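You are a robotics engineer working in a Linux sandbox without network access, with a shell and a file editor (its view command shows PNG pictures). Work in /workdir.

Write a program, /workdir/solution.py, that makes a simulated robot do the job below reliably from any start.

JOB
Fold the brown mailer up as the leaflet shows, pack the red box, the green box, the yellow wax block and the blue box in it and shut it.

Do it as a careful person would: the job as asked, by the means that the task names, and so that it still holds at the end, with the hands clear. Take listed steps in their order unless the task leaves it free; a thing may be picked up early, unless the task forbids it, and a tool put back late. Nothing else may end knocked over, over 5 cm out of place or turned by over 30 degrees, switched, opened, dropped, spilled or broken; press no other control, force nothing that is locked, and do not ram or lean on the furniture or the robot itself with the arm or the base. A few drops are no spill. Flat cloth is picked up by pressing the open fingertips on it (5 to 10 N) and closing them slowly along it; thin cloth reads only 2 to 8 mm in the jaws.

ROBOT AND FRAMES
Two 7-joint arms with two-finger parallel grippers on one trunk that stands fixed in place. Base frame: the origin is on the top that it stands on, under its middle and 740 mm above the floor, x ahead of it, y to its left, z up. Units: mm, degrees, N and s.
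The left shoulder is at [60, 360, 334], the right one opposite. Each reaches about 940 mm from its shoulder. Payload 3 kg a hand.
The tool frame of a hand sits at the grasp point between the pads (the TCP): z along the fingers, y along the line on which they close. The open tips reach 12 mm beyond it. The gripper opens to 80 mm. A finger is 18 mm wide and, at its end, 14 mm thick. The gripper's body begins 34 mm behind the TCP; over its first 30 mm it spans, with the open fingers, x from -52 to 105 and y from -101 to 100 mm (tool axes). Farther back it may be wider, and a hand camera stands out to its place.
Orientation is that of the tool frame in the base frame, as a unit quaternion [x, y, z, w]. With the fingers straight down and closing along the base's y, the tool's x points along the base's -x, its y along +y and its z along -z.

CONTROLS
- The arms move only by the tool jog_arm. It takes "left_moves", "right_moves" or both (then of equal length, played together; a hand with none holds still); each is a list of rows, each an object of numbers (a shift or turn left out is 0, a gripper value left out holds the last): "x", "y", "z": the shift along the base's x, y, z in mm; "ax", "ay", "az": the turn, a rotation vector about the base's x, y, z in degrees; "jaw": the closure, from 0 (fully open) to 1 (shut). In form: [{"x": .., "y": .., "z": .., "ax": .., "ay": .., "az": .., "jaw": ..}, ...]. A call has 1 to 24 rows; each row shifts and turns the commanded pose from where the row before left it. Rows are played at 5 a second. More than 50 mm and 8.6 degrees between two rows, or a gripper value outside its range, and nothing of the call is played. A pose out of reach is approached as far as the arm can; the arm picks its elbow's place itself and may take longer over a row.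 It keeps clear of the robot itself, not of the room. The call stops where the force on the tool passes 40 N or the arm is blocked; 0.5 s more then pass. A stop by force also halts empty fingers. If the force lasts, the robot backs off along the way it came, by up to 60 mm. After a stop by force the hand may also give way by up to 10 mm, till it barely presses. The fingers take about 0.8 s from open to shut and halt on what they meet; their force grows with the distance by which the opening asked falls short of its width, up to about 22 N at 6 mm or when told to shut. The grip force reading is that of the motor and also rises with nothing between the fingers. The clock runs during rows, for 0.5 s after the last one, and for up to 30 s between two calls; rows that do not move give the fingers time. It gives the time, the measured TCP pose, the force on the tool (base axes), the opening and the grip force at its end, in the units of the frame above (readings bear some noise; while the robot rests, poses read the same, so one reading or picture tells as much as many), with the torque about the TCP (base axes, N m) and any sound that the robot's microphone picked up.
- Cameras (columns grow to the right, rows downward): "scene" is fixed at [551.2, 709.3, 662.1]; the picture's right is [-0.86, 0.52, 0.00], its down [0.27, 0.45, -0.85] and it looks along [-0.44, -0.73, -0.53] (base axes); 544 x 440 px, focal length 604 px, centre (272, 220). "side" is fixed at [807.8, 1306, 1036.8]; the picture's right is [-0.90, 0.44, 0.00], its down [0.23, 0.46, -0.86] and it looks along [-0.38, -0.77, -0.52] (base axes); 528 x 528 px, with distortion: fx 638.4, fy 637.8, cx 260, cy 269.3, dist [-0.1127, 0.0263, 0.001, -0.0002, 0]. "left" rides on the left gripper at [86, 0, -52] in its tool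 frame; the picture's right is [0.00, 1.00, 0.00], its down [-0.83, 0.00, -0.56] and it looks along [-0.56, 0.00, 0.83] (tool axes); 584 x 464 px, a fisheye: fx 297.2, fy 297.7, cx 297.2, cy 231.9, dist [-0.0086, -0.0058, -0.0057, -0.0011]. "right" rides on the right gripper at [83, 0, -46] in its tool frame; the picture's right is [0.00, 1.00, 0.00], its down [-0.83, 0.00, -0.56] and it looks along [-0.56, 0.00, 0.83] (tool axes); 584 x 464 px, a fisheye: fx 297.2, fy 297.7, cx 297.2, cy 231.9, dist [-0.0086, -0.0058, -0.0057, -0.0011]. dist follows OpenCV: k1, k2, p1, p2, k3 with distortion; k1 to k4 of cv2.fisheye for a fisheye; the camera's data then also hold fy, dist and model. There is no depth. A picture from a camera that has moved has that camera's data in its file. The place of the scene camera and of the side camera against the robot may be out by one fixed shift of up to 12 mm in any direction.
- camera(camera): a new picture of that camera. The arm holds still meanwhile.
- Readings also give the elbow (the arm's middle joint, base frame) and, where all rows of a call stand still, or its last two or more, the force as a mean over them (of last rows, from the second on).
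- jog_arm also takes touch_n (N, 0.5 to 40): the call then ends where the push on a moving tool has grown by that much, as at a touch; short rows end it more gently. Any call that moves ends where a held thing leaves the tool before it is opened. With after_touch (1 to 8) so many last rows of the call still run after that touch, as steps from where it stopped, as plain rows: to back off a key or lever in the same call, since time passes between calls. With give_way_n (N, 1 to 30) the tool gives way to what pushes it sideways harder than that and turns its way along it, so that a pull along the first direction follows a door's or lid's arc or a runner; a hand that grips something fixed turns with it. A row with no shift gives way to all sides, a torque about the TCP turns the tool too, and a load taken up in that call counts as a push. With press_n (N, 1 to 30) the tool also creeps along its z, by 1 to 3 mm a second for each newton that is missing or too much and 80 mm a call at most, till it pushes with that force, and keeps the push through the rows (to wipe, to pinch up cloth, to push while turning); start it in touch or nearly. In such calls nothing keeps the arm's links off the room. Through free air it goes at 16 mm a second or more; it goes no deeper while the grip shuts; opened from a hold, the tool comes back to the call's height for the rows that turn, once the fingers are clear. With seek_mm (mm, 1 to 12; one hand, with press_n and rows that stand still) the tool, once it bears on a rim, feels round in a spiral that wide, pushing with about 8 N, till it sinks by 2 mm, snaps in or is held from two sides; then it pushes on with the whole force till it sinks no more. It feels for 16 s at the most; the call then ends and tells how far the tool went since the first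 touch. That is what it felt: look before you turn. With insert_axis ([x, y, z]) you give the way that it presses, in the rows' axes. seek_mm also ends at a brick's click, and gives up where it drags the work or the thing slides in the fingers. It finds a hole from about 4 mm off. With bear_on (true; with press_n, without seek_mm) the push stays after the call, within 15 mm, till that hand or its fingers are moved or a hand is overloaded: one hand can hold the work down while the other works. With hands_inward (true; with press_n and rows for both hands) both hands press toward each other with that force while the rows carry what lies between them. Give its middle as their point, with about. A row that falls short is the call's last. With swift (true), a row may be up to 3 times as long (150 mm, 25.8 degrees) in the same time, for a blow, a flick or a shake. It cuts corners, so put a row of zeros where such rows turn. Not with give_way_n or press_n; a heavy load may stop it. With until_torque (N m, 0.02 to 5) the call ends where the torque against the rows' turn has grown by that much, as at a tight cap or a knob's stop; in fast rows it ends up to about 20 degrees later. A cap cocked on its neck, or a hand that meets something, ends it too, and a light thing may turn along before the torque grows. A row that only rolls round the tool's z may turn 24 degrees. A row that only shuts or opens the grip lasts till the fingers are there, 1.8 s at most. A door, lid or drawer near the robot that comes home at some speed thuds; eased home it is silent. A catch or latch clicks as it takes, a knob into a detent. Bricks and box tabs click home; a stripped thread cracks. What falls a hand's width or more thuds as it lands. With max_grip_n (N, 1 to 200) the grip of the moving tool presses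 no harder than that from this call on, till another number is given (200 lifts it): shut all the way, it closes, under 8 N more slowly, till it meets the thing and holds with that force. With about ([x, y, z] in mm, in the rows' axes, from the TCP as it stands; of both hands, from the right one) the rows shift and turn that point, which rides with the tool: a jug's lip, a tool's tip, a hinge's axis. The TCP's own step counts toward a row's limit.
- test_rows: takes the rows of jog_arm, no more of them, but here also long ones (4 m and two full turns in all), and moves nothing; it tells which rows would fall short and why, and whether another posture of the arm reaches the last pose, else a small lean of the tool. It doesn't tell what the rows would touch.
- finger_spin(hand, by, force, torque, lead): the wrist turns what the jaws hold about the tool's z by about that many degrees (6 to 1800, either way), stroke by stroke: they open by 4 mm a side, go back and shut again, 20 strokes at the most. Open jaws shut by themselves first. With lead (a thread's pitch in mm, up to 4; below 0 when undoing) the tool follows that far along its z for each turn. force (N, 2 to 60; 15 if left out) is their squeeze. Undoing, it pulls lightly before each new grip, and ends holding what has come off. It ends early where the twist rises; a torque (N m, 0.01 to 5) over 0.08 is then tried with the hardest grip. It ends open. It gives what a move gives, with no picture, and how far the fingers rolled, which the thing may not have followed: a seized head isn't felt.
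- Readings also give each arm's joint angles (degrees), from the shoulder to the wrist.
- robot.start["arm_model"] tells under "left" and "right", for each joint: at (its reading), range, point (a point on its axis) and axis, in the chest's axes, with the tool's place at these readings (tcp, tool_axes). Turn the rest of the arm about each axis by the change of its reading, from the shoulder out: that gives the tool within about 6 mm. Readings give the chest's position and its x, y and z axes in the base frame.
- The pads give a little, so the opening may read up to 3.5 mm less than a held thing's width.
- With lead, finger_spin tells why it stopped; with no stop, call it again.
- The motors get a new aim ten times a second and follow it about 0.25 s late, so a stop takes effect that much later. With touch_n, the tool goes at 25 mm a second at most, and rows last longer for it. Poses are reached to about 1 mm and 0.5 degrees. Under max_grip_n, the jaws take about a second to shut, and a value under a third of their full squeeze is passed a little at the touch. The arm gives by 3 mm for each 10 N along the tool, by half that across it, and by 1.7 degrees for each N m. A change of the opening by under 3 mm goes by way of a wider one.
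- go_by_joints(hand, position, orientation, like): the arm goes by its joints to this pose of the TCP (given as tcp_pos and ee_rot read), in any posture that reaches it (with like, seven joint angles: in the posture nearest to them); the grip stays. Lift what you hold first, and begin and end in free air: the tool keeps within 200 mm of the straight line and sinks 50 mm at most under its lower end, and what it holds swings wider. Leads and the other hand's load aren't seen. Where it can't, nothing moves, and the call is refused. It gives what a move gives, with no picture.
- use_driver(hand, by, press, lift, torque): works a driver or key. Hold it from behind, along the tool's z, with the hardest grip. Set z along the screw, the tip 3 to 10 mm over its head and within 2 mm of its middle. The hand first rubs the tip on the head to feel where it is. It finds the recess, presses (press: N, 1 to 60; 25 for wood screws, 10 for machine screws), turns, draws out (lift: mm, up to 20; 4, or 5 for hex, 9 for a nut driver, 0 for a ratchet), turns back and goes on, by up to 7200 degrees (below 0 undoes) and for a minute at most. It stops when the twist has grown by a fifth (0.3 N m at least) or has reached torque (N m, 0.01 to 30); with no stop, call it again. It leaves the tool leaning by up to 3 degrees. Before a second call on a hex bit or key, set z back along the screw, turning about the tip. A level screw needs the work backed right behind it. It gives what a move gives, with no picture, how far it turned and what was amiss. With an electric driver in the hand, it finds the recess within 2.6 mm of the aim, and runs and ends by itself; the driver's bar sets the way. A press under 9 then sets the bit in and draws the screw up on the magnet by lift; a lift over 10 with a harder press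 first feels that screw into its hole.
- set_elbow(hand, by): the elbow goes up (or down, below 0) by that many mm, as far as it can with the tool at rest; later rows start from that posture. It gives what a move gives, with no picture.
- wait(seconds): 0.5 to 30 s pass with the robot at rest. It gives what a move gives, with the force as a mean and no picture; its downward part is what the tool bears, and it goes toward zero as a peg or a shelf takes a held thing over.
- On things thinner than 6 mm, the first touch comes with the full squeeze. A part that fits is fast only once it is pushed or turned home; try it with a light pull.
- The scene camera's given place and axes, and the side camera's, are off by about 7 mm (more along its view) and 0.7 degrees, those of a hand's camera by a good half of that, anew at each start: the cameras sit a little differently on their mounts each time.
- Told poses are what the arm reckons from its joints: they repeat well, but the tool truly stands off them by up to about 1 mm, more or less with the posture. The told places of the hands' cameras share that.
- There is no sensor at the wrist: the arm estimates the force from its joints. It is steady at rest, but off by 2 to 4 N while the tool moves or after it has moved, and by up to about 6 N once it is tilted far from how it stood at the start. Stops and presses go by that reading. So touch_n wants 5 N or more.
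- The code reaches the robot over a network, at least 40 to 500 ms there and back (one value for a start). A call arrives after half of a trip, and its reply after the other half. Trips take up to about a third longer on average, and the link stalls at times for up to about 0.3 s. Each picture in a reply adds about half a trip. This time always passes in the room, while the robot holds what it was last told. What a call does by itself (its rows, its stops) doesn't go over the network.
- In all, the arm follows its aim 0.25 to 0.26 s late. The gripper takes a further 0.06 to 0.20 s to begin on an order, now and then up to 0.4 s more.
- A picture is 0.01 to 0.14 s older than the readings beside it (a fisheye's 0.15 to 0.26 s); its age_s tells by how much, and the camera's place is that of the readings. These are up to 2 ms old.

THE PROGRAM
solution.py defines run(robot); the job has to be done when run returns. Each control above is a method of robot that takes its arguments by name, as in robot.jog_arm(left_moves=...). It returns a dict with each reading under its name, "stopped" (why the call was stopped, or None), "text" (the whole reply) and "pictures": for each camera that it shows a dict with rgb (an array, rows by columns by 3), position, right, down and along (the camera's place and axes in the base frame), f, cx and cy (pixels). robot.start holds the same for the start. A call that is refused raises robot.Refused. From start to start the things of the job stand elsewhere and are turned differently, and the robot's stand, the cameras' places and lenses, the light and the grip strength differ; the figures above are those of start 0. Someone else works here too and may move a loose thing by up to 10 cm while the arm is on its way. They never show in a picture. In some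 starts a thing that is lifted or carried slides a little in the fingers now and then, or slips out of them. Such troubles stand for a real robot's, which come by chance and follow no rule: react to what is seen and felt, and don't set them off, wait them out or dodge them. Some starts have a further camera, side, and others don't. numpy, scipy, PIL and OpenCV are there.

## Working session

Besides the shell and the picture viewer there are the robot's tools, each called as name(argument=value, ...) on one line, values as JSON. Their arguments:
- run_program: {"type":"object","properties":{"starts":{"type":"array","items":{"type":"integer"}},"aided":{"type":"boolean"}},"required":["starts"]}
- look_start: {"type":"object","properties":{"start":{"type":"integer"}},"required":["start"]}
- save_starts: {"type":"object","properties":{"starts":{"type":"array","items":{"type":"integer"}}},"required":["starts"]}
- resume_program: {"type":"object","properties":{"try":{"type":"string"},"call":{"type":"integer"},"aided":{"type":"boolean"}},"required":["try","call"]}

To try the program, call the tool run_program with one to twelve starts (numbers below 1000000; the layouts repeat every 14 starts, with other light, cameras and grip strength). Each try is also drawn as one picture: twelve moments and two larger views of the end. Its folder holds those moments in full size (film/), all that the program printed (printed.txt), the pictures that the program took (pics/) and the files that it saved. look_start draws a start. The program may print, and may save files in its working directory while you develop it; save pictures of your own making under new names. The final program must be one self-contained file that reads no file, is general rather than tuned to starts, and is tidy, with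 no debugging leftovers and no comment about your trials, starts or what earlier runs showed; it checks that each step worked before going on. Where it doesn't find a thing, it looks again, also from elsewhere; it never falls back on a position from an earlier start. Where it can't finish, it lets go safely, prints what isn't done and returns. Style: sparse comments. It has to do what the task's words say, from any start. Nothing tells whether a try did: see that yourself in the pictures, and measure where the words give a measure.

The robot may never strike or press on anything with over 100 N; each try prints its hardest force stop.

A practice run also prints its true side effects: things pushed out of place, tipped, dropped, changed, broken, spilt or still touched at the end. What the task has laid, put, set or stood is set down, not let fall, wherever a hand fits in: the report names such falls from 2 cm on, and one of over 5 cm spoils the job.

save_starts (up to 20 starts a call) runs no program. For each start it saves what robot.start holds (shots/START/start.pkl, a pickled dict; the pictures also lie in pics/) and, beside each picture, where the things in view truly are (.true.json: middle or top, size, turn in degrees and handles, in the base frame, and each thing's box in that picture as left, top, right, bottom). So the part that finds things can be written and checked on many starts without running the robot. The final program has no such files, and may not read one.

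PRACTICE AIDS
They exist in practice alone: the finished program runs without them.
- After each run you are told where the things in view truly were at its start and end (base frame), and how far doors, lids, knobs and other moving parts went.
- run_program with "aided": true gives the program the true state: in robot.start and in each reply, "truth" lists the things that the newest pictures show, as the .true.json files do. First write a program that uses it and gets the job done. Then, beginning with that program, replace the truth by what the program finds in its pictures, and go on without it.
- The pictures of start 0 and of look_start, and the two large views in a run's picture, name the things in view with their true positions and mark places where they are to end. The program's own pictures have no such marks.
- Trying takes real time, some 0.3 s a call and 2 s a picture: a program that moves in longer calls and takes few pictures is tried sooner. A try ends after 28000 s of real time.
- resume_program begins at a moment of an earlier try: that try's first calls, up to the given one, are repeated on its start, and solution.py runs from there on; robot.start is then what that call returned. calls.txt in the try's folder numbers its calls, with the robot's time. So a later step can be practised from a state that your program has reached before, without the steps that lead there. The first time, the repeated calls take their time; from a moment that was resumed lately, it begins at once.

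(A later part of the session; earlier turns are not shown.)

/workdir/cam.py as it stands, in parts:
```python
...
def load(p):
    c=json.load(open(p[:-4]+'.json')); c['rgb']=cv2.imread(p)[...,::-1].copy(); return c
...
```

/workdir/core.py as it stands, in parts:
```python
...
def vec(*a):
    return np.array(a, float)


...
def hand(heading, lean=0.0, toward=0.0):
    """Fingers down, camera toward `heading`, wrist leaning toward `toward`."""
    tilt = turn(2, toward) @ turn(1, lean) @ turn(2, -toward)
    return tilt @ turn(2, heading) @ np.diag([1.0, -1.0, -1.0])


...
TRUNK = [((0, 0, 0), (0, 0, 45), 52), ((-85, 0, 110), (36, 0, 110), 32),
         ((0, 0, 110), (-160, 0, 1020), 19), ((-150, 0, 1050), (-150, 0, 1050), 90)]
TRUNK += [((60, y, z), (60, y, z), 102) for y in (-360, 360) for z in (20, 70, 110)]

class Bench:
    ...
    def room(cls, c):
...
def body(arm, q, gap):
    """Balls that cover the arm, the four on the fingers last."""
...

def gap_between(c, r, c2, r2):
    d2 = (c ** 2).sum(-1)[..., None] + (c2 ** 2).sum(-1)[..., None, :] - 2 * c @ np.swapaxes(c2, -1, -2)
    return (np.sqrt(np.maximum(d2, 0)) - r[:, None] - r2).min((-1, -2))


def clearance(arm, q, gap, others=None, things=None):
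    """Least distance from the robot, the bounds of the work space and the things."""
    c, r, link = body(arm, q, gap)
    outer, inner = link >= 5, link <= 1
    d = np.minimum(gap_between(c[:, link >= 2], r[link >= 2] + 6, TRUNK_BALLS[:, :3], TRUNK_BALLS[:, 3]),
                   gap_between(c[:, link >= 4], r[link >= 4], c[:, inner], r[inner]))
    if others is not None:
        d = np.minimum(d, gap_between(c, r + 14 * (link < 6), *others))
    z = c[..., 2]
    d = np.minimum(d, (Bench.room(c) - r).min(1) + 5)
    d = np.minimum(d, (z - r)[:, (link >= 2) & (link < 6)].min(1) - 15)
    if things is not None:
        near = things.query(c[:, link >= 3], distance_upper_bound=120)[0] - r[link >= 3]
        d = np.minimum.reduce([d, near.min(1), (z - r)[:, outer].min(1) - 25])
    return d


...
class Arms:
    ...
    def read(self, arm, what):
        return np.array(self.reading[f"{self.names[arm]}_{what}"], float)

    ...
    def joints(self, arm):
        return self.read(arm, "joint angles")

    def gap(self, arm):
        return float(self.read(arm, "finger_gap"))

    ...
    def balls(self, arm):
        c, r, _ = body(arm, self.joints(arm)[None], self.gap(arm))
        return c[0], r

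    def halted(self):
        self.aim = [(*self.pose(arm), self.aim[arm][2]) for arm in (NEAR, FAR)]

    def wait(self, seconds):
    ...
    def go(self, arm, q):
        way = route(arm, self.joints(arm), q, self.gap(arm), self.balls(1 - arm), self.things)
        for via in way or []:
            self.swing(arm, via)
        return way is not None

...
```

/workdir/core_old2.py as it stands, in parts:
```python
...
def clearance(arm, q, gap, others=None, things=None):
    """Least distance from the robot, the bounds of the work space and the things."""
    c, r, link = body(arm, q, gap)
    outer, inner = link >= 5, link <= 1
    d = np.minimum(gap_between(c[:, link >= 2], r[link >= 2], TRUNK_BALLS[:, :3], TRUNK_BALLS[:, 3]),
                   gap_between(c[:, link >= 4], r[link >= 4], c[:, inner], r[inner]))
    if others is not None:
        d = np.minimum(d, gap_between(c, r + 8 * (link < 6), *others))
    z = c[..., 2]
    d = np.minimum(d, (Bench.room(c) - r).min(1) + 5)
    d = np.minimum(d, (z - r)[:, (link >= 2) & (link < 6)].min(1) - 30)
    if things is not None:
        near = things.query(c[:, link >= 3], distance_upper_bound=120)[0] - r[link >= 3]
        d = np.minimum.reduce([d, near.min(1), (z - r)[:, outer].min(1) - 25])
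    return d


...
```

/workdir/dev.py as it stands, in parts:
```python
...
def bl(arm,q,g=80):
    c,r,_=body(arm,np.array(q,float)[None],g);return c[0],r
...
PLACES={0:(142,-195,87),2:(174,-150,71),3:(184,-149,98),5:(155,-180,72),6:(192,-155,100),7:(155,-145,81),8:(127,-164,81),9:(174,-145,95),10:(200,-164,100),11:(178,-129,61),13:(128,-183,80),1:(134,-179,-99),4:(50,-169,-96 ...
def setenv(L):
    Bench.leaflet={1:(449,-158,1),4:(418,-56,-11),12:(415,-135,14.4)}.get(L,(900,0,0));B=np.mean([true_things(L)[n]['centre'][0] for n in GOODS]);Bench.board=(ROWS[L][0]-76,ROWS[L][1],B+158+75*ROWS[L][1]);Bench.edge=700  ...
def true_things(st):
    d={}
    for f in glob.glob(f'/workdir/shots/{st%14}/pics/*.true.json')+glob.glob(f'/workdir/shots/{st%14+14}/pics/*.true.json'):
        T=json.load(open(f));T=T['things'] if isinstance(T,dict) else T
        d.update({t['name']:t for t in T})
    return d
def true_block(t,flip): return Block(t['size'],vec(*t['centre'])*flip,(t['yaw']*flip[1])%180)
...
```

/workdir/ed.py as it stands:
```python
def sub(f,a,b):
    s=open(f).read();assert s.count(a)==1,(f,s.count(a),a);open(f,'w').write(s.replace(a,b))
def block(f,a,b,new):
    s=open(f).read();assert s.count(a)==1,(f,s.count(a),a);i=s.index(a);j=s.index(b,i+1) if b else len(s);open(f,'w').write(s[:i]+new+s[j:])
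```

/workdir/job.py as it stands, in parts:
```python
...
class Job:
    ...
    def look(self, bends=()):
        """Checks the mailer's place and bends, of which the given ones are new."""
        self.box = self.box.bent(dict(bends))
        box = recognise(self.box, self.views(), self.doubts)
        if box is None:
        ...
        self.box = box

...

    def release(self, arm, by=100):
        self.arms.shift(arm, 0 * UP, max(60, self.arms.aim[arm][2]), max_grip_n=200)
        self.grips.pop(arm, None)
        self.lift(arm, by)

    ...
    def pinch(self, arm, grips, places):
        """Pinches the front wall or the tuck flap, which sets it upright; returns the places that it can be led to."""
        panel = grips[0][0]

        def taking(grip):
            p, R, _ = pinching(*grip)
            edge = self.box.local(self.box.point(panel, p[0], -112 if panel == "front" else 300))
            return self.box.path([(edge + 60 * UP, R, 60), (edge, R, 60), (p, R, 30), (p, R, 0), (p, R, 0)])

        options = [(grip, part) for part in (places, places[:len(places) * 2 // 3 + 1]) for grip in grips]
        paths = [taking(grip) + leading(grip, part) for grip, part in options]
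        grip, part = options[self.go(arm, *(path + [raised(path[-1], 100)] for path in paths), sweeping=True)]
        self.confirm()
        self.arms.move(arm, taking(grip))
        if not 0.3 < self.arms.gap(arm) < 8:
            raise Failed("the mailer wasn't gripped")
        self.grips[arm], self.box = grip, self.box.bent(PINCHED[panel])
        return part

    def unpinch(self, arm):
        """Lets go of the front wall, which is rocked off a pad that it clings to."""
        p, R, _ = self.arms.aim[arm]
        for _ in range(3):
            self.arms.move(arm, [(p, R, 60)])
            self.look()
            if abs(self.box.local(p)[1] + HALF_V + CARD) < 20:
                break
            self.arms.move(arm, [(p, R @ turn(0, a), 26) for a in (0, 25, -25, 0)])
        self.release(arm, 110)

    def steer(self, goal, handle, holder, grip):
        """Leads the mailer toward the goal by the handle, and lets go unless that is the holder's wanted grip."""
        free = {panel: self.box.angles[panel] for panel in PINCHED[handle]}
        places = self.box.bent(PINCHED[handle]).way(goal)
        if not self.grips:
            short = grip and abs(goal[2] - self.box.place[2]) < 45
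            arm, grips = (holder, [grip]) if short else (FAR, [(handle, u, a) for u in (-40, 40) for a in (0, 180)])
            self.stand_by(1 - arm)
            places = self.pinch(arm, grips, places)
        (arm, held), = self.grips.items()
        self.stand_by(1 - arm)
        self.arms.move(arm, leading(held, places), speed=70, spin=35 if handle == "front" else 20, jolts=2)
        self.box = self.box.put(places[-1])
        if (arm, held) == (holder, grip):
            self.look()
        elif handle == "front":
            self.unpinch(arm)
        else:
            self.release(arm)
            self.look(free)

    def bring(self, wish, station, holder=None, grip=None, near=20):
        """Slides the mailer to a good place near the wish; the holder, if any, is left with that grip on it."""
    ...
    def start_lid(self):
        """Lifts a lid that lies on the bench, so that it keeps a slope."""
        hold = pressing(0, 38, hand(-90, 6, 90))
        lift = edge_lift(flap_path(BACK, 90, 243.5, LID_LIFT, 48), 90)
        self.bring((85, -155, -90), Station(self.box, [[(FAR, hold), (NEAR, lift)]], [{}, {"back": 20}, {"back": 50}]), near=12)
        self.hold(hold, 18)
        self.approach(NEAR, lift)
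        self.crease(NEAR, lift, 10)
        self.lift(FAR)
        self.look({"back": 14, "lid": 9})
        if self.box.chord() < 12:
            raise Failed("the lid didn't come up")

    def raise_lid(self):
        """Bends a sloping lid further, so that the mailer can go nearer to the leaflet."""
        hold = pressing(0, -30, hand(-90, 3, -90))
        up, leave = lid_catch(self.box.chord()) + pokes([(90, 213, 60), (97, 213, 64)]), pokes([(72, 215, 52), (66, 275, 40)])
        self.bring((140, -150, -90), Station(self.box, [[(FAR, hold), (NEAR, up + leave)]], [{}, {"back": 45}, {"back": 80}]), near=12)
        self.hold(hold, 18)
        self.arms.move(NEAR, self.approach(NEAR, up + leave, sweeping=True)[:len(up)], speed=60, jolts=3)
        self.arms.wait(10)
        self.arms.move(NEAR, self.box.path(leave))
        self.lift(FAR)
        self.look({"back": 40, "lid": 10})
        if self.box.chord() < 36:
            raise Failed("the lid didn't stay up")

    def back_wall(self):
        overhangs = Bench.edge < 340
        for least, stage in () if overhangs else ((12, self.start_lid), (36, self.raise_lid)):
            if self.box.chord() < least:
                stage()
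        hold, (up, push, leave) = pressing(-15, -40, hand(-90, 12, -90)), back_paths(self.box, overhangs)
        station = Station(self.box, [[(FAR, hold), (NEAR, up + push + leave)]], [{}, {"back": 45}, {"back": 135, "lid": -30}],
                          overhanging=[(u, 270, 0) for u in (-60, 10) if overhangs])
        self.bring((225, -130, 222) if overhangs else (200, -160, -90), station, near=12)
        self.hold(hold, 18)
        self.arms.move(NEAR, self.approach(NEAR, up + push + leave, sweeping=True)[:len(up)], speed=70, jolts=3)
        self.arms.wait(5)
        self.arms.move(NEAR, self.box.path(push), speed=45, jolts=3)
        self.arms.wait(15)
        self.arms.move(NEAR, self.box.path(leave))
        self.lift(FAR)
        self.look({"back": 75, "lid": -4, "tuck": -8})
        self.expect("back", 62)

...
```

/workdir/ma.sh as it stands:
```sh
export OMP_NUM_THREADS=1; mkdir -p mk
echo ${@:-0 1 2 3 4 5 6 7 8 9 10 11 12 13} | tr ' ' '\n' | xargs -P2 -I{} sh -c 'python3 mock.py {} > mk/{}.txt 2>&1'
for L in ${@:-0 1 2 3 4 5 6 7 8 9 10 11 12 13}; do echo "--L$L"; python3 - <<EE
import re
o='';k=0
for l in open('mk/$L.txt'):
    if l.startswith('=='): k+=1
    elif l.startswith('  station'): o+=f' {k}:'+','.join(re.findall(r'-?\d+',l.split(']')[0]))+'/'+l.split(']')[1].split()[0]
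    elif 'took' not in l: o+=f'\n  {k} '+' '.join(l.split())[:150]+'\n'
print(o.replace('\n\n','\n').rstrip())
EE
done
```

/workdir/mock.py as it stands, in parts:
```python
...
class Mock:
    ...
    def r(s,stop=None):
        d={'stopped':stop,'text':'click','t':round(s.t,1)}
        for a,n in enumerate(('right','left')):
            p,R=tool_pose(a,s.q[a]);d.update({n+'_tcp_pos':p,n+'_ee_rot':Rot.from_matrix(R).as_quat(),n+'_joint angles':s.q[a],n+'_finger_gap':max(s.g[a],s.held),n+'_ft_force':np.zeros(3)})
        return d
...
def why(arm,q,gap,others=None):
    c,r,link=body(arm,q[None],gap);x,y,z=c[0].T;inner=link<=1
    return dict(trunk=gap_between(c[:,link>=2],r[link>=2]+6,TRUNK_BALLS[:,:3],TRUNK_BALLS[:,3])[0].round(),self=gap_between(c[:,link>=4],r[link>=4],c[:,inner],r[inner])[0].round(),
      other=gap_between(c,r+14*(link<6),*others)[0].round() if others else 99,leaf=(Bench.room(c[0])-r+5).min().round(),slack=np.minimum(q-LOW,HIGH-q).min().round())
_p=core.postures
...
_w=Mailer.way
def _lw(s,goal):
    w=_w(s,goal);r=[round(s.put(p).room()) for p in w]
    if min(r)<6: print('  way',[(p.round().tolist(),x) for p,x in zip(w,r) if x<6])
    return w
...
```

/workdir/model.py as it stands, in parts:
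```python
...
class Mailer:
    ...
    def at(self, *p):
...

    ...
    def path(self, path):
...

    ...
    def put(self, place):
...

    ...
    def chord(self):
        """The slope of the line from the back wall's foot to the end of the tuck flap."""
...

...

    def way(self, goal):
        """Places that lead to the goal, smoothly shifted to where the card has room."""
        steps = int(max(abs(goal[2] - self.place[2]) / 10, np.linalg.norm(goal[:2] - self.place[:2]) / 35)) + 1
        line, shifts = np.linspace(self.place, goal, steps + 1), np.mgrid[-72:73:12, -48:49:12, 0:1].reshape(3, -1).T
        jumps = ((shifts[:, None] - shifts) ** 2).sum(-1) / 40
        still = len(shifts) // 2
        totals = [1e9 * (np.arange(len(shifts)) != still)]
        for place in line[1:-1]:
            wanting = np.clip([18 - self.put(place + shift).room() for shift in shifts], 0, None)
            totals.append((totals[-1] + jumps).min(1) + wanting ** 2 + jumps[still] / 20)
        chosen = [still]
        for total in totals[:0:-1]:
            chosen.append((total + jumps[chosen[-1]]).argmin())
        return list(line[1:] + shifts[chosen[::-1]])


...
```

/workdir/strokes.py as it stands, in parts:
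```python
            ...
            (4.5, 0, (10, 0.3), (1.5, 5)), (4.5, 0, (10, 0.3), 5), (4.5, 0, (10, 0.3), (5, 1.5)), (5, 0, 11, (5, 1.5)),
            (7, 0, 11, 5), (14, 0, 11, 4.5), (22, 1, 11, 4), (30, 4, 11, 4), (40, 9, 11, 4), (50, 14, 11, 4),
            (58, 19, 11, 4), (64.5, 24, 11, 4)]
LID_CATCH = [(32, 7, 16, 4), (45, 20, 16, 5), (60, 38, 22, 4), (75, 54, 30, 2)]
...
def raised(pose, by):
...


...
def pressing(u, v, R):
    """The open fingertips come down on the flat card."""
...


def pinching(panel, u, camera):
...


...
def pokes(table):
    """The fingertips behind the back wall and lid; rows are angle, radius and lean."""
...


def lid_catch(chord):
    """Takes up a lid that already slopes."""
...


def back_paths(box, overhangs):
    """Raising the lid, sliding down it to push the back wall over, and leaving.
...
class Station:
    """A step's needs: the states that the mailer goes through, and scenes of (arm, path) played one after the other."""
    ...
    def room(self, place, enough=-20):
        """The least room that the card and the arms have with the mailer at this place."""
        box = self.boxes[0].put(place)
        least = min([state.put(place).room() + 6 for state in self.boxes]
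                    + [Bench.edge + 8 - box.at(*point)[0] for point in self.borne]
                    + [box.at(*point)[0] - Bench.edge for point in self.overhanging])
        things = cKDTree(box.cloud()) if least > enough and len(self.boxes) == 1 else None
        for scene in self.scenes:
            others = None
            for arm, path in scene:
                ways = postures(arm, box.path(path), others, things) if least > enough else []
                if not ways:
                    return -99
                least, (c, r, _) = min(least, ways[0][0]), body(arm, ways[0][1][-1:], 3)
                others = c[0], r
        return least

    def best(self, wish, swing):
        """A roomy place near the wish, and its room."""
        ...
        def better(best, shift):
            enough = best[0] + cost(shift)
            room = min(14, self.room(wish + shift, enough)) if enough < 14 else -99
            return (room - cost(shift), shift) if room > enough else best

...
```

```bash
cd /workdir && python3 - <<'E'
from ed import *
sub('dev.py',"B=true_block(true_things(L)['order board'],FLIP if L in(1,4,12) else np.ones(3));","B=np.mean([true_things(L)[n]['centre'][0] for n in GOODS]);")
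sub('dev.py',"B.middle[0]+158","B+158")
E
cat > t.py <<'E'
from mock import *
import re
def pair(c,r,link,c2,r2):
    d=np.linalg.norm(c[:,None]-c2,axis=-1)-r[:,None]-r2;i,k=np.unravel_index(d.argmin(),d.shape);return round(d[i,k]),int(link[i]),c[i].round(),c2[k].round()
for f in sorted(glob.glob('runs/06[2-9]*/log.pkl')):
    d=pickle.load(open(f,'rb'));names=('right','left')[::int(d['flip'][1])]
    for n,m,k,r in d['calls']:
        w=re.findall(r"(right|left) hand [^\n]*would meet the (robot|other)",r['text'])
        if f.endswith('066_start12/log.pkl') and n in(203,208,211): w=[('right','robot ok')]
        if w:
            a=names.index(w[0][0]);q=[np.array(r[x+'_joint angles']) for x in names];c,rr,l=body(a,q[a][None],80);u=l>=2
            o=(TRUNK_BALLS[:,:3],TRUNK_BALLS[:,3]) if 'robot' in w[0][1] else bl(1-a,q[1-a])
            print(f[5:16],n,w[0][1],'NF'[a],*pair(c[0][u],rr[u],l[u],*o),q[a].round())
E
python3 t.py
```

```text
062_start1/ 208 other F 24 6 [ 137. -202.  365.] [ 109. -303.  334.] [ 86.  -1.  -3. 125.  -1.  54.   6.]
066_start12 125 robot F 13 6 [ 114. -243.  159.] [  60. -360.  110.] [ 81.  19.   4. 132.  -6.  30.  94.]
066_start12 130 robot F 13 6 [ 114. -243.  159.] [  60. -360.  110.] [ 81.  19.   4. 132.  -6.  30.  94.]
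066_start12 135 other F 18 6 [ 112. -236.  241.] [  96. -294.  334.] [ 80.  11.   5. 132.  -4.  38.  92.]
066_start12 165 robot F 13 6 [ 113. -243.  160.] [  60. -360.  110.] [ 81.  19.   4. 132.  -7.  30.  94.]
066_start12 170 robot F 12 6 [ 113. -244.  160.] [  60. -360.  110.] [ 81.  19.   4. 132.  -7.  30.  94.]
066_start12 175 other F 19 6 [ 112. -235.  240.] [  96. -294.  334.] [ 80.  11.   5. 132.  -5.  38.  93.]
066_start12 203 robot ok F 12 4 [ 15. -19. 390.] [-47.   0. 379.] [ 76.  18.   8. 133. -12.  29.  99.]
066_start12 208 robot ok F 4 6 [ 107. -241.   76.] [  60. -360.   70.] [ 79.  31.   5. 130. -16.  19. 103.]
066_start12 211 robot ok F 2 6 [ 107. -241.   73.] [  60. -360.   70.] [ 79.  32.   5. 130. -16.  19. 102.]
066_start12 214 other N 17 6 [182. -84. 207.] [106. -74. 223.] [ 30.  -2.   8. 149.  30.  91.  17.]
066_start12 236 other F 22 6 [ 137. -199.  356.] [ 109. -303.  334.] [  52.   13.   22.  120.   -7.   49. -187.]
```

```bash
cd /workdir && cat > t.py <<'E'
from ed import *
sub('core.py','r + 14 * (link < 6)','r + 8 * (link < 6)')
sub('core.py','r[link >= 2] + 6, TRUNK','r[link >= 2], TRUNK')
sub('core.py','''[((60, y, z), (60, y, z), 102) for y in (-360, 360) for z in (20, 70, 110)]''','''[((60, y, z), (60, y, z), r) for y in (-360, 360) for z, r in ((20, 102), (70, 102), (120, 113))]''')
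sub('mock.py','r[link>=2]+6,TRUNK','r[link>=2],TRUNK');sub('mock.py','r+14*(link<6)','r+8*(link<6)')
sub('mock.py',"VERB=","bl=obstacle\nVERB=")
sub('core.py','def gap_between','''def obstacle(arm, q, gap):
    """The arm with the margin that the robot keeps round it."""
    c, r, link = body(arm, q[None], gap)
    return c[0], r + vec(22, 12, 8, 8, 8, 12, 0)[link]


def gap_between''')
sub('core.py','''        c, r, _ = body(arm, self.joints(arm)[None], self.gap(arm))
        return c[0], r
''','''        c, r, _ = body(arm, self.joints(arm)[None], self.gap(arm))
        return c[0], r

    def other(self, arm):
        return obstacle(1 - arm, self.joints(1 - arm), self.gap(1 - arm))
''')
s=open('core.py').read().replace('self.balls(1 - arm)','self.other(arm)');open('core.py','w').write(s)
sub('strokes.py','''                least, (c, r, _) = min(least, ways[0][0]), body(arm, ways[0][1][-1:], 3)
                others = c[0], r
''','''                least, others = min(least, ways[0][0]), obstacle(arm, ways[0][1][-1], 3)
''')
sub('strokes.py','min(14, self.room(wish + shift, enough)) if enough < 14','min(12, self.room(wish + shift, enough)) if enough < 12')
sub('job.py','pressing(0, -30, hand(-90, 3, -90))','pressing(-15, -34, hand(-90, 5, -90))')
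sub('job.py','self.bring((140, -150, -90)','self.bring((140, -160, -90)')
E
python3 t.py; time ./ma.sh 1 4 12 0 | cut -c1-120
```

```text
--L1

  2 Stopped: there is no room to work on the mailer. Not done: raising the back wall, raising the front wall, folding a 
  2 31.7 15
--L4

  2 Stopped: there is no room to work on the mailer. Not done: raising the back wall, raising the front wall, folding a 
  2 31.7 15
--L12

  2 Stopped: there is no room to work on the mailer. Not done: raising the back wall, raising the front wall, folding a 
  2 31.7 15
--L0
 2:241,-165,87/12.0 3:225,-130,222/12.0 4:295,-180,70/12.0 6:295,-45,126/12.0 7:260,-105,112/12.0 9:280,-101,82/12.0 10:
  18 The mailer is folded, packed and shut.
  18 765.9 346
real	1m25.489s
user	1m23.937s
sys	0m0.875s
```

```bash
cd /workdir && python3 mock.py 12 -d -3 2>&1 | head -8; python3 mock.py 0 -d -7 2>&1 | grep -v "^==" | cut -c1-170 | tail -n +3| head -24
```

```text
== surveying the bench 0 0
== raising the back wall 27.5 11
  diag [  85. -155.  -88.] [{}, {}, {'feet': 11}]
     F room 10 [ 82  18   0 133  12  30  74] [ 81  31   2 130  15  20  71] 5 {'trunk': (10, 2)}
     N room -8 [ 31  11   0 153  -3  16  29] [ 42 -23  -4 160  14  64  28] 21 {'other': (-8, 20), 'leaf': (3, 3)}
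Stopped: there is no room to work on the mailer. Not done: raising the back wall, raising the front wall, folding a pair of ears in, raising a side wall, rolling a side wall in, turning the mailer for packing, packing the red box, packing the green box, packing the yellow wax block, packing the blue box, bending the wings, bending the tuck flap, leading the wings in, shutting the lid.
31.7 15
     N room 13 [ 17  24  -1 134  15  66   7] [ 22  -2  -1 155  12  50  14] 22 {'other': (13, 13)}
  station [ 241. -165.   87.] 12.0 0s
  station [ 225. -130.  222.] 12.0 0s
  diag [ 280. -180.   94.] [{}]
     N room 30 [  -6  -12   31  169   36   27 -103] [  -7    9   31  166   37    9 -107] 4 {'slack': (5, 0)}
     F room -1 [  50   14    1  143    0   23 -125] [  57    8    1  148    0   24 -118] 15 {'other': (-1, 14)}
     N room 30 [  -6  -12   31  169   36   27 -103] [  -7    9   31  166   37    9 -107] 4 {'slack': (5, 0)}
     F room 12 [ -17   34   73  163   25   -3 -146] [  11    9   50  153   34   19 -146] 19 {'leaf': (12, 3)}
  station [ 295. -180.   70.] 12.0 13s
   took 16
  diag [250. -60. 108.] [{}]
     F room 30 [ 58   1   0 159  25  14 -39] [ 53  16   9 153  49   4 -60] 4 {}
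     N room 9 [  39    3  -12  161    2   16 -173] [  47  -11  -21  172  -12   18 -159] 15 {'other': (13, 9), 'slack': (2, 13)}
     F room 30 [ 58   1   0 159  25  14 -39] [ 53  16   9 153  49   4 -60] 4 {}
     N none
  station [295. -45. 126.] 12.0 30s
   took 32
```

```bash
cd /workdir && python3 - <<'E'
from ed import *
sub('core.py','vec(22, 12, 8, 8, 8, 12, 0)','vec(22, 12, 6, 6, 4, 2, 0)')
E
time ./ma.sh 1 4 12 0 | cut -c1-140
```

```text
--L1
 2:119,-166,-99/1.7
  2 plan F 0 [ 158. -173.2 14.4] 5
  2 plan N 0 [ 294.9 -194.9 214.3] 4
  2 MOCK tight 30 N 2 23 [ 442.3 -217.5 10.9] [ 21. 23. -1. 151. -5. 6. 30.] {'leaf': 2}
  2 MOCK tight 31 N 3 23 [ 442.3 -217.5 11.3] [ 21. 23. -1. 151. -5. 6. 30.] {'leaf': 3}
  2 MOCK tight 32 N 3 22 [ 435.7 -216.5 11.3] [ 21. 23. -1. 152. -5. 6. 31.] {'leaf': 3}
  2 MOCK tight 36 N 2 14 [ 296.1 -195.1 212.6] [ 29. -24. -2. 160. 15. 64. 27.] {'other': 2}
 2:154,-167,-99/6.2
  2 plan F 0 [ 119.4 -146.9 14.2] 6
 2:200,-175,-99/12.0 3:222,-165,96/7.7
  3 way [([222.0, -165.0, 96.0], 3)]
  3 way [([222.0, -165.0, 96.0], 3)]
 4:295,-213,88/9.9
  4 MOCK tight 140 N 43 0 [ 295. -227.7 109.9] [ -20. -25. 61. 174. 64. 36. -115.] {'slack': 0}
  4 plan N 0 [ 359.4 -285.3 149.9] 2
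  4 MOCK tight 142 N 42 0 [ 295.9 -227.6 49.9] [ -28. 9. 61. 173. 43. 3. -106.] {'slack': 2}
 6:280,-53,90/7.1 7:260,-105,112/12.0 9:265,-105,88/12.0 10:235,-42,-80/12.0
  18 The mailer is folded, packed and shut.
  18 919.4 412
--L4
 2:70,-122,-96/1.7
  2 plan N 0 [ 245.4 -140.9 214.3] 3
  2 MOCK tight 36 N 3 20 [ 393.8 -155.8 15.9] [ 32. 21. -1. 154. -4. 6. 38.] {'leaf': 3}
  2 MOCK tight 37 N 0 20 [ 393.8 -155.8 10.9] [ 32. 22. -1. 154. -4. 5. 38.] {'leaf': 0}
  2 MOCK tight 38 N 0 20 [ 393.8 -155.8 11.3] [ 32. 22. -1. 154. -4. 5. 38.] {'leaf': 0}
  2 MOCK tight 39 N 0 19 [ 387.1 -155.1 11.3] [ 33. 22. -1. 155. -4. 4. 38.] {'leaf': 0}
  2 MOCK tight 43 N 2 11 [ 246.7 -141.1 212.6] [ 44. -26. -4. 163. 18. 61. 36.] {'other': 2, 'slack': 11}
 2:125,-160,-96/0.7
  2 plan F 0 [ 92.2 -141.2 14.2] 1
  2 MOCK tight 69 F 9 1 [ 92.2 -141.1 14.2] [ 57. 34. 24. 131. -49. 24. 118.] {'trunk': 9, 'slack': 1}
  2 MOCK tight 70 F 10 1 [ 92.2 -141.1 14.2] [ 57. 34. 24. 131. -49. 24. 118.] {'trunk': 10, 'slack': 1}
  2 plan N 0 [ 316. -154.6 254.6] 1
  2 MOCK tight 74 N 1 20 [ 282.2 -151.1 200.3] [ 27. -4. 1. 147. 25. 81. 20.] {'leaf': 1}
  2 MOCK tight 78 F 3 4 [ 92.2 -141.1 134.2] [ 44. 16. 41. 136. -28. 34. 102.] {'trunk': 3}
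 2:189,-156,-96/12.0 3:200,-139,102/7.6
  3 Stopped: the left arm finds no free way. Not done: raising the front wall, folding a pair of ears in, raising a side wall, rolling a sid
  3 MOCK tight 112 F -22 25 [ 144.3 -137.2 245.1] [ 79. -2. 5. 135. -16. 45. 89.] {'other': -22}
  3 269.5 112
--L12
 2:85,-155,-88/1.7
  2 plan F 0 [ 118.7 -157.5 14.4] 4
  2 plan N 0 [ 257.2 -152.6 214.3] 4
  2 MOCK tight 36 N 2 13 [ 258.4 -152.6 212.6] [ 40. -24. -2. 161. 15. 64. 28.] {'other': 2}
 2:140,-152,-88/2.3
  2 plan F 0 [ 99.6 -138.9 14.2] 2
  2 MOCK tight 53 F 2 1 [ 99.6 -138.9 19.2] [ 66. 31. 16. 133. -38. 21. 118.] {'trunk': 2, 'slack': 8}
  2 MOCK tight 54 F 2 1 [ 99.6 -138.8 14.2] [ 67. 31. 15. 132. -38. 21. 118.] {'trunk': 2, 'slack': 1}
  2 MOCK tight 55 F 2 1 [ 99.6 -138.8 14.2] [ 67. 31. 15. 132. -38. 21. 118.] {'trunk': 2, 'slack': 1}
  2 MOCK tight 63 F 2 4 [ 99.6 -138.8 134.2] [ 57. 13. 28. 137. -21. 33. 104.] {'trunk': 2, 'slack': 11}
 2:200,-160,-88/12.0 3:215,-165,102/7.7
  3 way [([248.0, -164.0, 74.0], 2)]
  3 way [([254.0, -164.0, 74.0], 1)]
 4:265,-180,100/9.2
  4 plan N 0 [ 343. -237.3 149.9] 6
  4 MOCK tight 144 N 44 1 [ 295. -219.6 49.9] [ -27. 8. 60. 173. 36. 4. -106.] {'slack': 2}
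 5:280,-180,94/12.0 6:250,-53,96/4.7
  6 plan N 0 [ 246.4 -217.5 107.1] 5
 7:260,-105,112/12.0 9:265,-105,88/12.0 10:235,-42,-80/12.0
  18 The mailer is folded, packed and shut.
  18 936.9 420
--L0
 2:241,-165,87/12.0 3:225,-130,222/12.0 4:295,-206,88/12.0
  4 plan F 0 [327.1 -47.2 112. ] 6
  4 MOCK tight 84 F 3 34 [327.1 -47.2 112. ] [ 54. 13. 3. 140. -1. 27. -124.] {'other': 3}
 6:295,-45,126/12.0 7:260,-105,112/12.0 9:265,-105,88/12.0 10:235,-42,-80/12.0
  18 The mailer is folded, packed and shut.
  18 762.1 345
real	2m47.055s
user	4m25.225s
sys	0m2.166s
```

```bash
cd /workdir && cat > t.py <<'E'
from mock import *
L=int(sys.argv[1]);setenv(L);yaw=PLACES[L][2]
Station.best=_b if False else __import__('mock')._b
def st(tag,box,hold,path,states,wish):
    s=Station(box,[[(FAR,hold),(NEAR,path)]],states)
    G=[(x,y,yaw) for x in range(wish-24,wish+25,8) for y in range(-176,-125,10)];best=(-20,None)
    for g in G:
        r=s.room(vec(*g),best[0])
        if r>best[0]: best=(r,g)
    print(L,tag,round(best[0]),best[1],flush=True)
for c1 in(21,25):
  for c2,u,v,l in((82,-8,4,0),(86,-8,-8,0),(90,-8,-20,0)):
    b=Mailer(0,0,yaw,{'back':c1-6,'lid':8})
    st(('S2',c1,c2,v),b,pressing(u,v,hand(-90,l,-90)),lid_catch(b.chord())+pokes([(c2,213,60),(72, 215, 52), (66, 275, 40)]),[{}, {"back": 45}, {"back": 70}],130)
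for c in(34,37,40):
  for u,v,l in((-8,-52,6),):
    b=Mailer(0,0,yaw,{'back':c-6,'lid':8})
    st(('S3',c),b,pressing(u,v,hand(-90,l,-90)),sum(back_paths(b,False),[]),[{}, {"back": 135,'lid':-30}],185)
E
export OMP_NUM_THREADS=1; python3 t.py 4 > a.txt & python3 t.py 12 > b.txt; wait; cat a.txt b.txt
```

```text
4 ('S2', 21, 82, 4) 18 (106, -136, -96)
4 ('S2', 21, 86, -8) 15 (114, -126, -96)
4 ('S2', 21, 90, -20) 9 (114, -146, -96)
4 ('S2', 25, 82, 4) 23 (114, -136, -96)
4 ('S2', 25, 86, -8) 18 (122, -126, -96)
4 ('S2', 25, 90, -20) 13 (122, -136, -96)
4 ('S3', 34) 7 (161, -156, -96)
4 ('S3', 37) 11 (177, -126, -96)
4 ('S3', 40) 17 (177, -146, -96)
12 ('S2', 21, 82, 4) 13 (122, -156, -88)
12 ('S2', 21, 86, -8) 11 (122, -146, -88)
12 ('S2', 21, 90, -20) 10 (130, -146, -88)
12 ('S2', 25, 82, 4) 17 (130, -156, -88)
12 ('S2', 25, 86, -8) 15 (138, -156, -88)
12 ('S2', 25, 90, -20) 10 (130, -146, -88)
12 ('S3', 34) 8 (177, -156, -88)
12 ('S3', 37) 11 (185, -156, -88)
12 ('S3', 40) 11 (185, -156, -88)
```

```bash
cd /workdir && cat > t.py <<'E'
from ed import *
sub('job.py','pressing(-15, -34, hand(-90, 5, -90))','pressing(-8, -8, hand(-90, 2, -90))')
sub('job.py','pokes([(90, 213, 60), (97, 213, 64)])','pokes([(88, 213, 60)])')
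sub('job.py','self.bring((140, -160, -90)','self.bring((125, -150, -90)')
sub('job.py','{"back": 80}]','{"back": 70}]')
sub('job.py','{"back": 40, "lid": 10}','{"back": 33, "lid": 8}')
sub('job.py','self.box.chord() < 36','self.box.chord() < 30');sub('job.py','(36, self.raise_lid)','(30, self.raise_lid)')
sub('job.py','''        hold, (up, push, leave) = pressing(-15, -40, hand(-90, 12, -90)), back_paths(self.box, overhangs)
''','''        hold = pressing(-15, -40, hand(-90, 12, -90)) if overhangs else pressing(-8, -50, hand(-90, 7, -90))
        up, push, leave = back_paths(self.box, overhangs)
''')
sub('job.py','(200, -160, -90)','(190, -155, -90)')
sub('job.py','pressing(0, 38, hand(-90, 6, 90))','pressing(-6, 37, hand(-90, 4, 90))')
sub('strokes.py','(30, 4, 11, 4), (40, 9, 11, 4), (50, 14, 11, 4),','(30, 4, 11, 3.5), (40, 9, 11, 2.5), (50, 14, 12, 1.5),')
sub('strokes.py','(58, 19, 11, 4), (64.5, 24, 11, 4)','(58, 19, 12, 1), (64.5, 24, 13, 0)')
sub('job.py','{"back": 14, "lid": 9}','{"back": 18, "lid": 7}')
E
python3 t.py; python3 mock.py 4 -v -4 2>&1 | grep -A30 "front wall" | cut -c1-190 | head -24
```

```text
== raising the front wall 251.9 101
  station [ 200. -139.  102.] 7.6 19s
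  MOCK plan N [ 370. -520.  300.] room 30 [ -31  -26    0  148    9   71 -150] [ -31  -26    0  148    9   71 -150] 2 {}
  MOCK plan F [ 150. -190.  331.] room -42 [   1    8   62  121   -8   55 -208] [-19 -40  86 114  41  74 -26] 33 {'trunk': (-42, 22), 'other': (-22, 30), 'slack': (1, 0)}
  MOCK plan F [ 150.1 -190.5  331. ] none
  MOCK plan F [ 133. -112.  331.] room -21 [  61   15    6  106   -2   59 -209] [ 68 -12  13 132   3  60   1] 33 {'other': (-21, 15), 'slack': (0, 0)}
  MOCK plan F [ 133.5 -112.2  331. ] none
  MOCK plan F [ 122. -114.  331.] room -42 [   1    8   62  121   -8   55 -208] [  7 -34  67 130  34  69 -81] 27 {'trunk': (-42, 22), 'other': (-9, 16), 'slack': (1, 0)}
  MOCK plan F [ 122. -114.  331.] room -12 [ 17   5  46 121  -5  55 -31] [ 20 -23  58 131  22  63 108] 27 {'trunk': (-12, 19), 'other': (-4, 16), 'slack': (4, 23)}
  MOCK plan F [181. -60. 331.] room -21 [  61   15    6  106   -2   59 -209] [ 69 -19   5 139   2  60 -65] 27 {'other': (-21, 15), 'slack': (0, 0)}
  MOCK plan F [181. -60. 331.] room -15 [ 66  15   0 106   0  59 -30] [ 75 -19  -1 139   0  60 117] 27 {'other': (-15, 15), 'slack': (2, 23)}
Stopped: the left arm finds no free way. Not done: raising the front wall, folding a pair of ears in, raising a side wall, rolling a side wall in, turning the mailer for packing, packing the
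  MOCK tight 107 F -27 27 [ 124.1 -138.9  244.5] [ 62.  -2.  23. 135.  -9.  46.  84.] {'other': -27}
260.7 107
```

```bash
cd /workdir && cat > t.py <<'E'
from ed import *
sub('model.py','def way(self, goal):','def way(self, goal, handle):')
sub('model.py','to where the card has room."""\n        steps','to where the card and the hand on it have room."""\n        steps')
sub('model.py','''            wanting = np.clip([18 - self.put(place + shift).room() for shift in shifts], 0, None)
            totals.append((totals[-1] + jumps).min(1) + wanting ** 2 + jumps[still] / 20)''','''            wanting = [(16 - box.room(), (185 - box.at(*handle)[0]) / 3) for box in map(self.put, place + shifts)]
            totals.append((totals[-1] + jumps).min(1) + (np.maximum(wanting, 0) ** 2).sum(1) + jumps[still] / 20)''')
sub('job.py','.way(goal)','.way(goal, pinching(handle, 0, 0)[0])')
E
python3 t.py; python3 mock.py 4 -v -4 2>&1 | grep -A30 "front wall" | cut -c1-190 | head -24
```

```text
== raising the front wall 251.9 101
  station [ 200. -139.  102.] 7.6 19s
Traceback (most recent call last):
  File "/workdir/mock.py", line 105, in <module>
    j=M(Mock());j.L=int(sys.argv[1]);j.work();print(j.arms.reading['t'],j.arms.robot.n)
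                                     ~~~~~~^^
  File "/workdir/job.py", line 543, in work
    self.achieve(*steps[0])
    ~~~~~~~~~~~~^^^^^^^^^^^
  File "/workdir/mock.py", line 49, in achieve
    t=time.time();print('==',name,s.arms.reading['t'],s.arms.robot.n);action()
                                                                      ~~~~~~^^
  File "/workdir/job.py", line 256, in front_wall
    self.bring((Bench.edge - 62, -165, 90) if overhangs else (215, -165, 102), station, near=12)
    ~~~~~~~~~~^^^^^^^^^^^^^^^^^^^^^^^^^^^^^^^^^^^^^^^^^^^^^^^^^^^^^^^^^^^^^^^^^^^^^^^^^^^^^^^^^^
  File "/workdir/job.py", line 209, in bring
    self.steer(goal, handle, holder, grip)
    ~~~~~~~~~~^^^^^^^^^^^^^^^^^^^^^^^^^^^^
  File "/workdir/job.py", line 178, in steer
    places = self.box.bent(PINCHED[handle]).way(goal, pinching(handle, 0, 0)[0])
TypeError: _lw() takes 2 positional arguments but 3 were given
```

```bash
cd /workdir && sed -i 's/def _lw(s,goal):/def _lw(s,goal,h):/; s/w=_w(s,goal);/w=_w(s,goal,h);/' mock.py; python3 mock.py 4 -v -4 2>&1 | grep -A30 "front wall" | cut -c1-170 | head -16
```

```text
== raising the front wall 251.9 101
  station [ 200. -139.  102.] 7.6 21s
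  MOCK plan N [ 370. -520.  300.] room 30 [ -31  -26    0  148    9   71 -150] [ -31  -26    0  148    9   71 -150] 2 {}
  MOCK plan F [ 150. -190.  331.] room -37 [   1    8   62  121   -8   55 -208] [-19 -40  86 114  42  75 -26] 33 {'trunk': (-37, 29), 'other': (-22, 30), 'slack': (1, 0)}
  MOCK plan F [ 150.1 -190.5  331. ] none
  MOCK plan F [ 133. -112.  331.] room -12 [  61   15    6  106   -2   59 -209] [ 65 -12  16 132   4  60   0] 35 {'other': (-12, 16), 'slack': (0, 0)}
  MOCK plan F [ 133.5 -112.2  331. ] none
  MOCK plan F [146. -90. 331.] room -28 [   1    8   62  121   -8   55 -208] [  7 -38  63 133  35  70 -86] 27 {'trunk': (-28, 20), 'other': (-10, 16), 'slack': (1, 0)}
  MOCK plan F [146. -90. 331.] room -4 [ 47   4  15 121  -1  55 -33] [ 48 -17  29 135  10  60 114] 27 {'trunk': (0, 20), 'other': (-4, 16), 'slack': (2, 23)}
  MOCK plan F [205. -36. 331.] room -12 [  61   15    6  106   -2   59 -209] [ 64 -22   5 142   2  60 -69] 28 {'other': (-12, 16), 'slack': (0, 0)}
  MOCK plan F [205. -36. 331.] room -6 [ 66  15   0 106   0  59 -30] [ 70 -22   0 142   0  60 113] 28 {'other': (-6, 16)}
  MOCK route 2 () 0.3 [13.7 35. ]
  plan F 5 [146.2 -90.2 331. ] 0
  MOCK tight 109 F -4 34 [ 126.7 -114.4  231. ] [ 55.  -4.  27. 139.   2.  44.  63.] {'other': -4}
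  MOCK tight 110 F 0 2 [146.2 -90.2 231. ] [ 48.  -8.  32. 143.   6.  44. 117.] {'trunk': 0}
  MOCK plan F [ 150. -190.  331.] room -22 [ 86 -24   0 151   0  53 -52] [ 85   2  -4 116   0  62   3] 19 {'trunk': (10, 3), 'other': (-22, 16)}
```

```bash
cd /workdir && cat > t.py <<'E'
from ed import *
sub('job.py','(215, -165, 102)','(240, -165, 90)')
sub('job.py','''for part in (places, places[:len(places) * 2 // 3 + 1]) for grip in grips]''','''for part in (places, places[:len(places) * 3 // 5 + 1]) for grip in grips]''')
sub('job.py','path + [raised(path[-1], 100)] for','path + [raised(path[-1], 90 if panel == "front" else 50)] for')
sub('job.py','''            self.release(arm)
            self.look(free)''','''            self.release(arm, 50)
            self.look(free)''')
sub('job.py','self.release(arm, 110)\n\n    def steer','self.release(arm, 90)\n\n    def steer')
sub('job.py','def release(self, arm, by=100)','def release(self, arm, by)')
E
python3 t.py; time ./ma.sh 1 4 12 0 | cut -c1-140
```

```text
--L1
 2:119,-170,-99/5.5
  2 plan F 0 [ 158. -170.8 14.1] 6
  2 plan N 0 [ 295.8 -198.7 216.1] 5
  2 MOCK tight 30 N 2 23 [ 442.3 -221.1 10.9] [ 20. 23. -1. 151. -5. 6. 30.] {'leaf': 2}
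  2 MOCK tight 31 N 3 23 [ 442.3 -221.1 11.3] [ 20. 23. -1. 151. -5. 6. 30.] {'leaf': 3}
  2 MOCK tight 32 N 3 22 [ 435.7 -220.1 11.3] [ 21. 23. -1. 152. -5. 6. 30.] {'leaf': 3}
 2:170,-172,-99/11.7 2:201,-170,-99/10.6 3:240,-165,90/7.7
  3 way [([240.0, -165.0, 90.0], 5)]
  3 way [([240.0, -165.0, 90.0], 5)]
 4:295,-213,88/9.9 6:280,-53,90/7.1 7:260,-105,112/12.0 9:265,-105,88/12.0 10:235,-42,-80/12.0
  18 The mailer is folded, packed and shut.
  18 914.4 412
--L4
 2:66,-110,-96/7.5 2:125,-128,-96/12.0 2:179,-155,-96/12.0 3:199,-131,96/7.7
  3 MOCK tight 109 F 0 34 [ 129.3 -110. 231. ] [ 87. -4. -5. 140. -1. 44. 63.] {'other': 0}
 4:254,-169,94/12.0
  4 MOCK tight 151 N 39 0 [ 272. -193.7 109.9] [ -12. -26. 63. 174. 68. 35. -109.] {'slack': 0}
  4 plan N 0 [ 325.6 -234.2 139.9] 0
  4 MOCK tight 153 N 39 0 [ 273. -193.4 50. ] [ -20. 10. 63. 173. 50. 0. -103.] {'slack': 0}
 6:205,0,102/7.3
  6 way [([205.0, 0.0, 102.0], 1)]
  6 way [([205.0, 0.0, 102.0], 1)]
 7:267,-131,106/11.9 8:275,-94,106/12.0 9:265,-105,88/12.0 10:235,-42,-80/12.0
  18 The mailer is folded, packed and shut.
  18 950.5 429
--L12
 2:70,-140,-88/11.1 2:125,-150,-88/12.0 2:182,-155,-88/10.4 3:240,-165,90/7.7
  3 way [([217.0, -151.0, 60.0], 4), ([245.0, -152.0, 70.0], 2)]
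  3 way [([247.0, -154.0, 70.0], 1)]
 4:265,-180,100/9.2 5:280,-180,94/12.0 6:250,-53,96/4.7
  6 plan N 0 [ 246.4 -217.5 107.1] 5
 7:260,-105,112/12.0 9:265,-105,88/12.0 10:235,-42,-80/12.0
  18 The mailer is folded, packed and shut.
  18 931.5 420
--L0
 2:241,-165,87/12.0 3:225,-130,222/12.0 4:295,-206,88/12.0
  4 plan F 0 [327.1 -47.2 112. ] 6
  4 MOCK tight 84 F 3 34 [327.1 -47.2 112. ] [ 54. 13. 3. 140. -1. 27. -124.] {'other': 3}
 6:295,-45,126/12.0 7:260,-105,112/12.0 9:265,-105,88/12.0 10:235,-42,-80/12.0
  18 The mailer is folded, packed and shut.
  18 760.7 345
real	3m15.093s
user	5m56.646s
sys	0m2.800s
```

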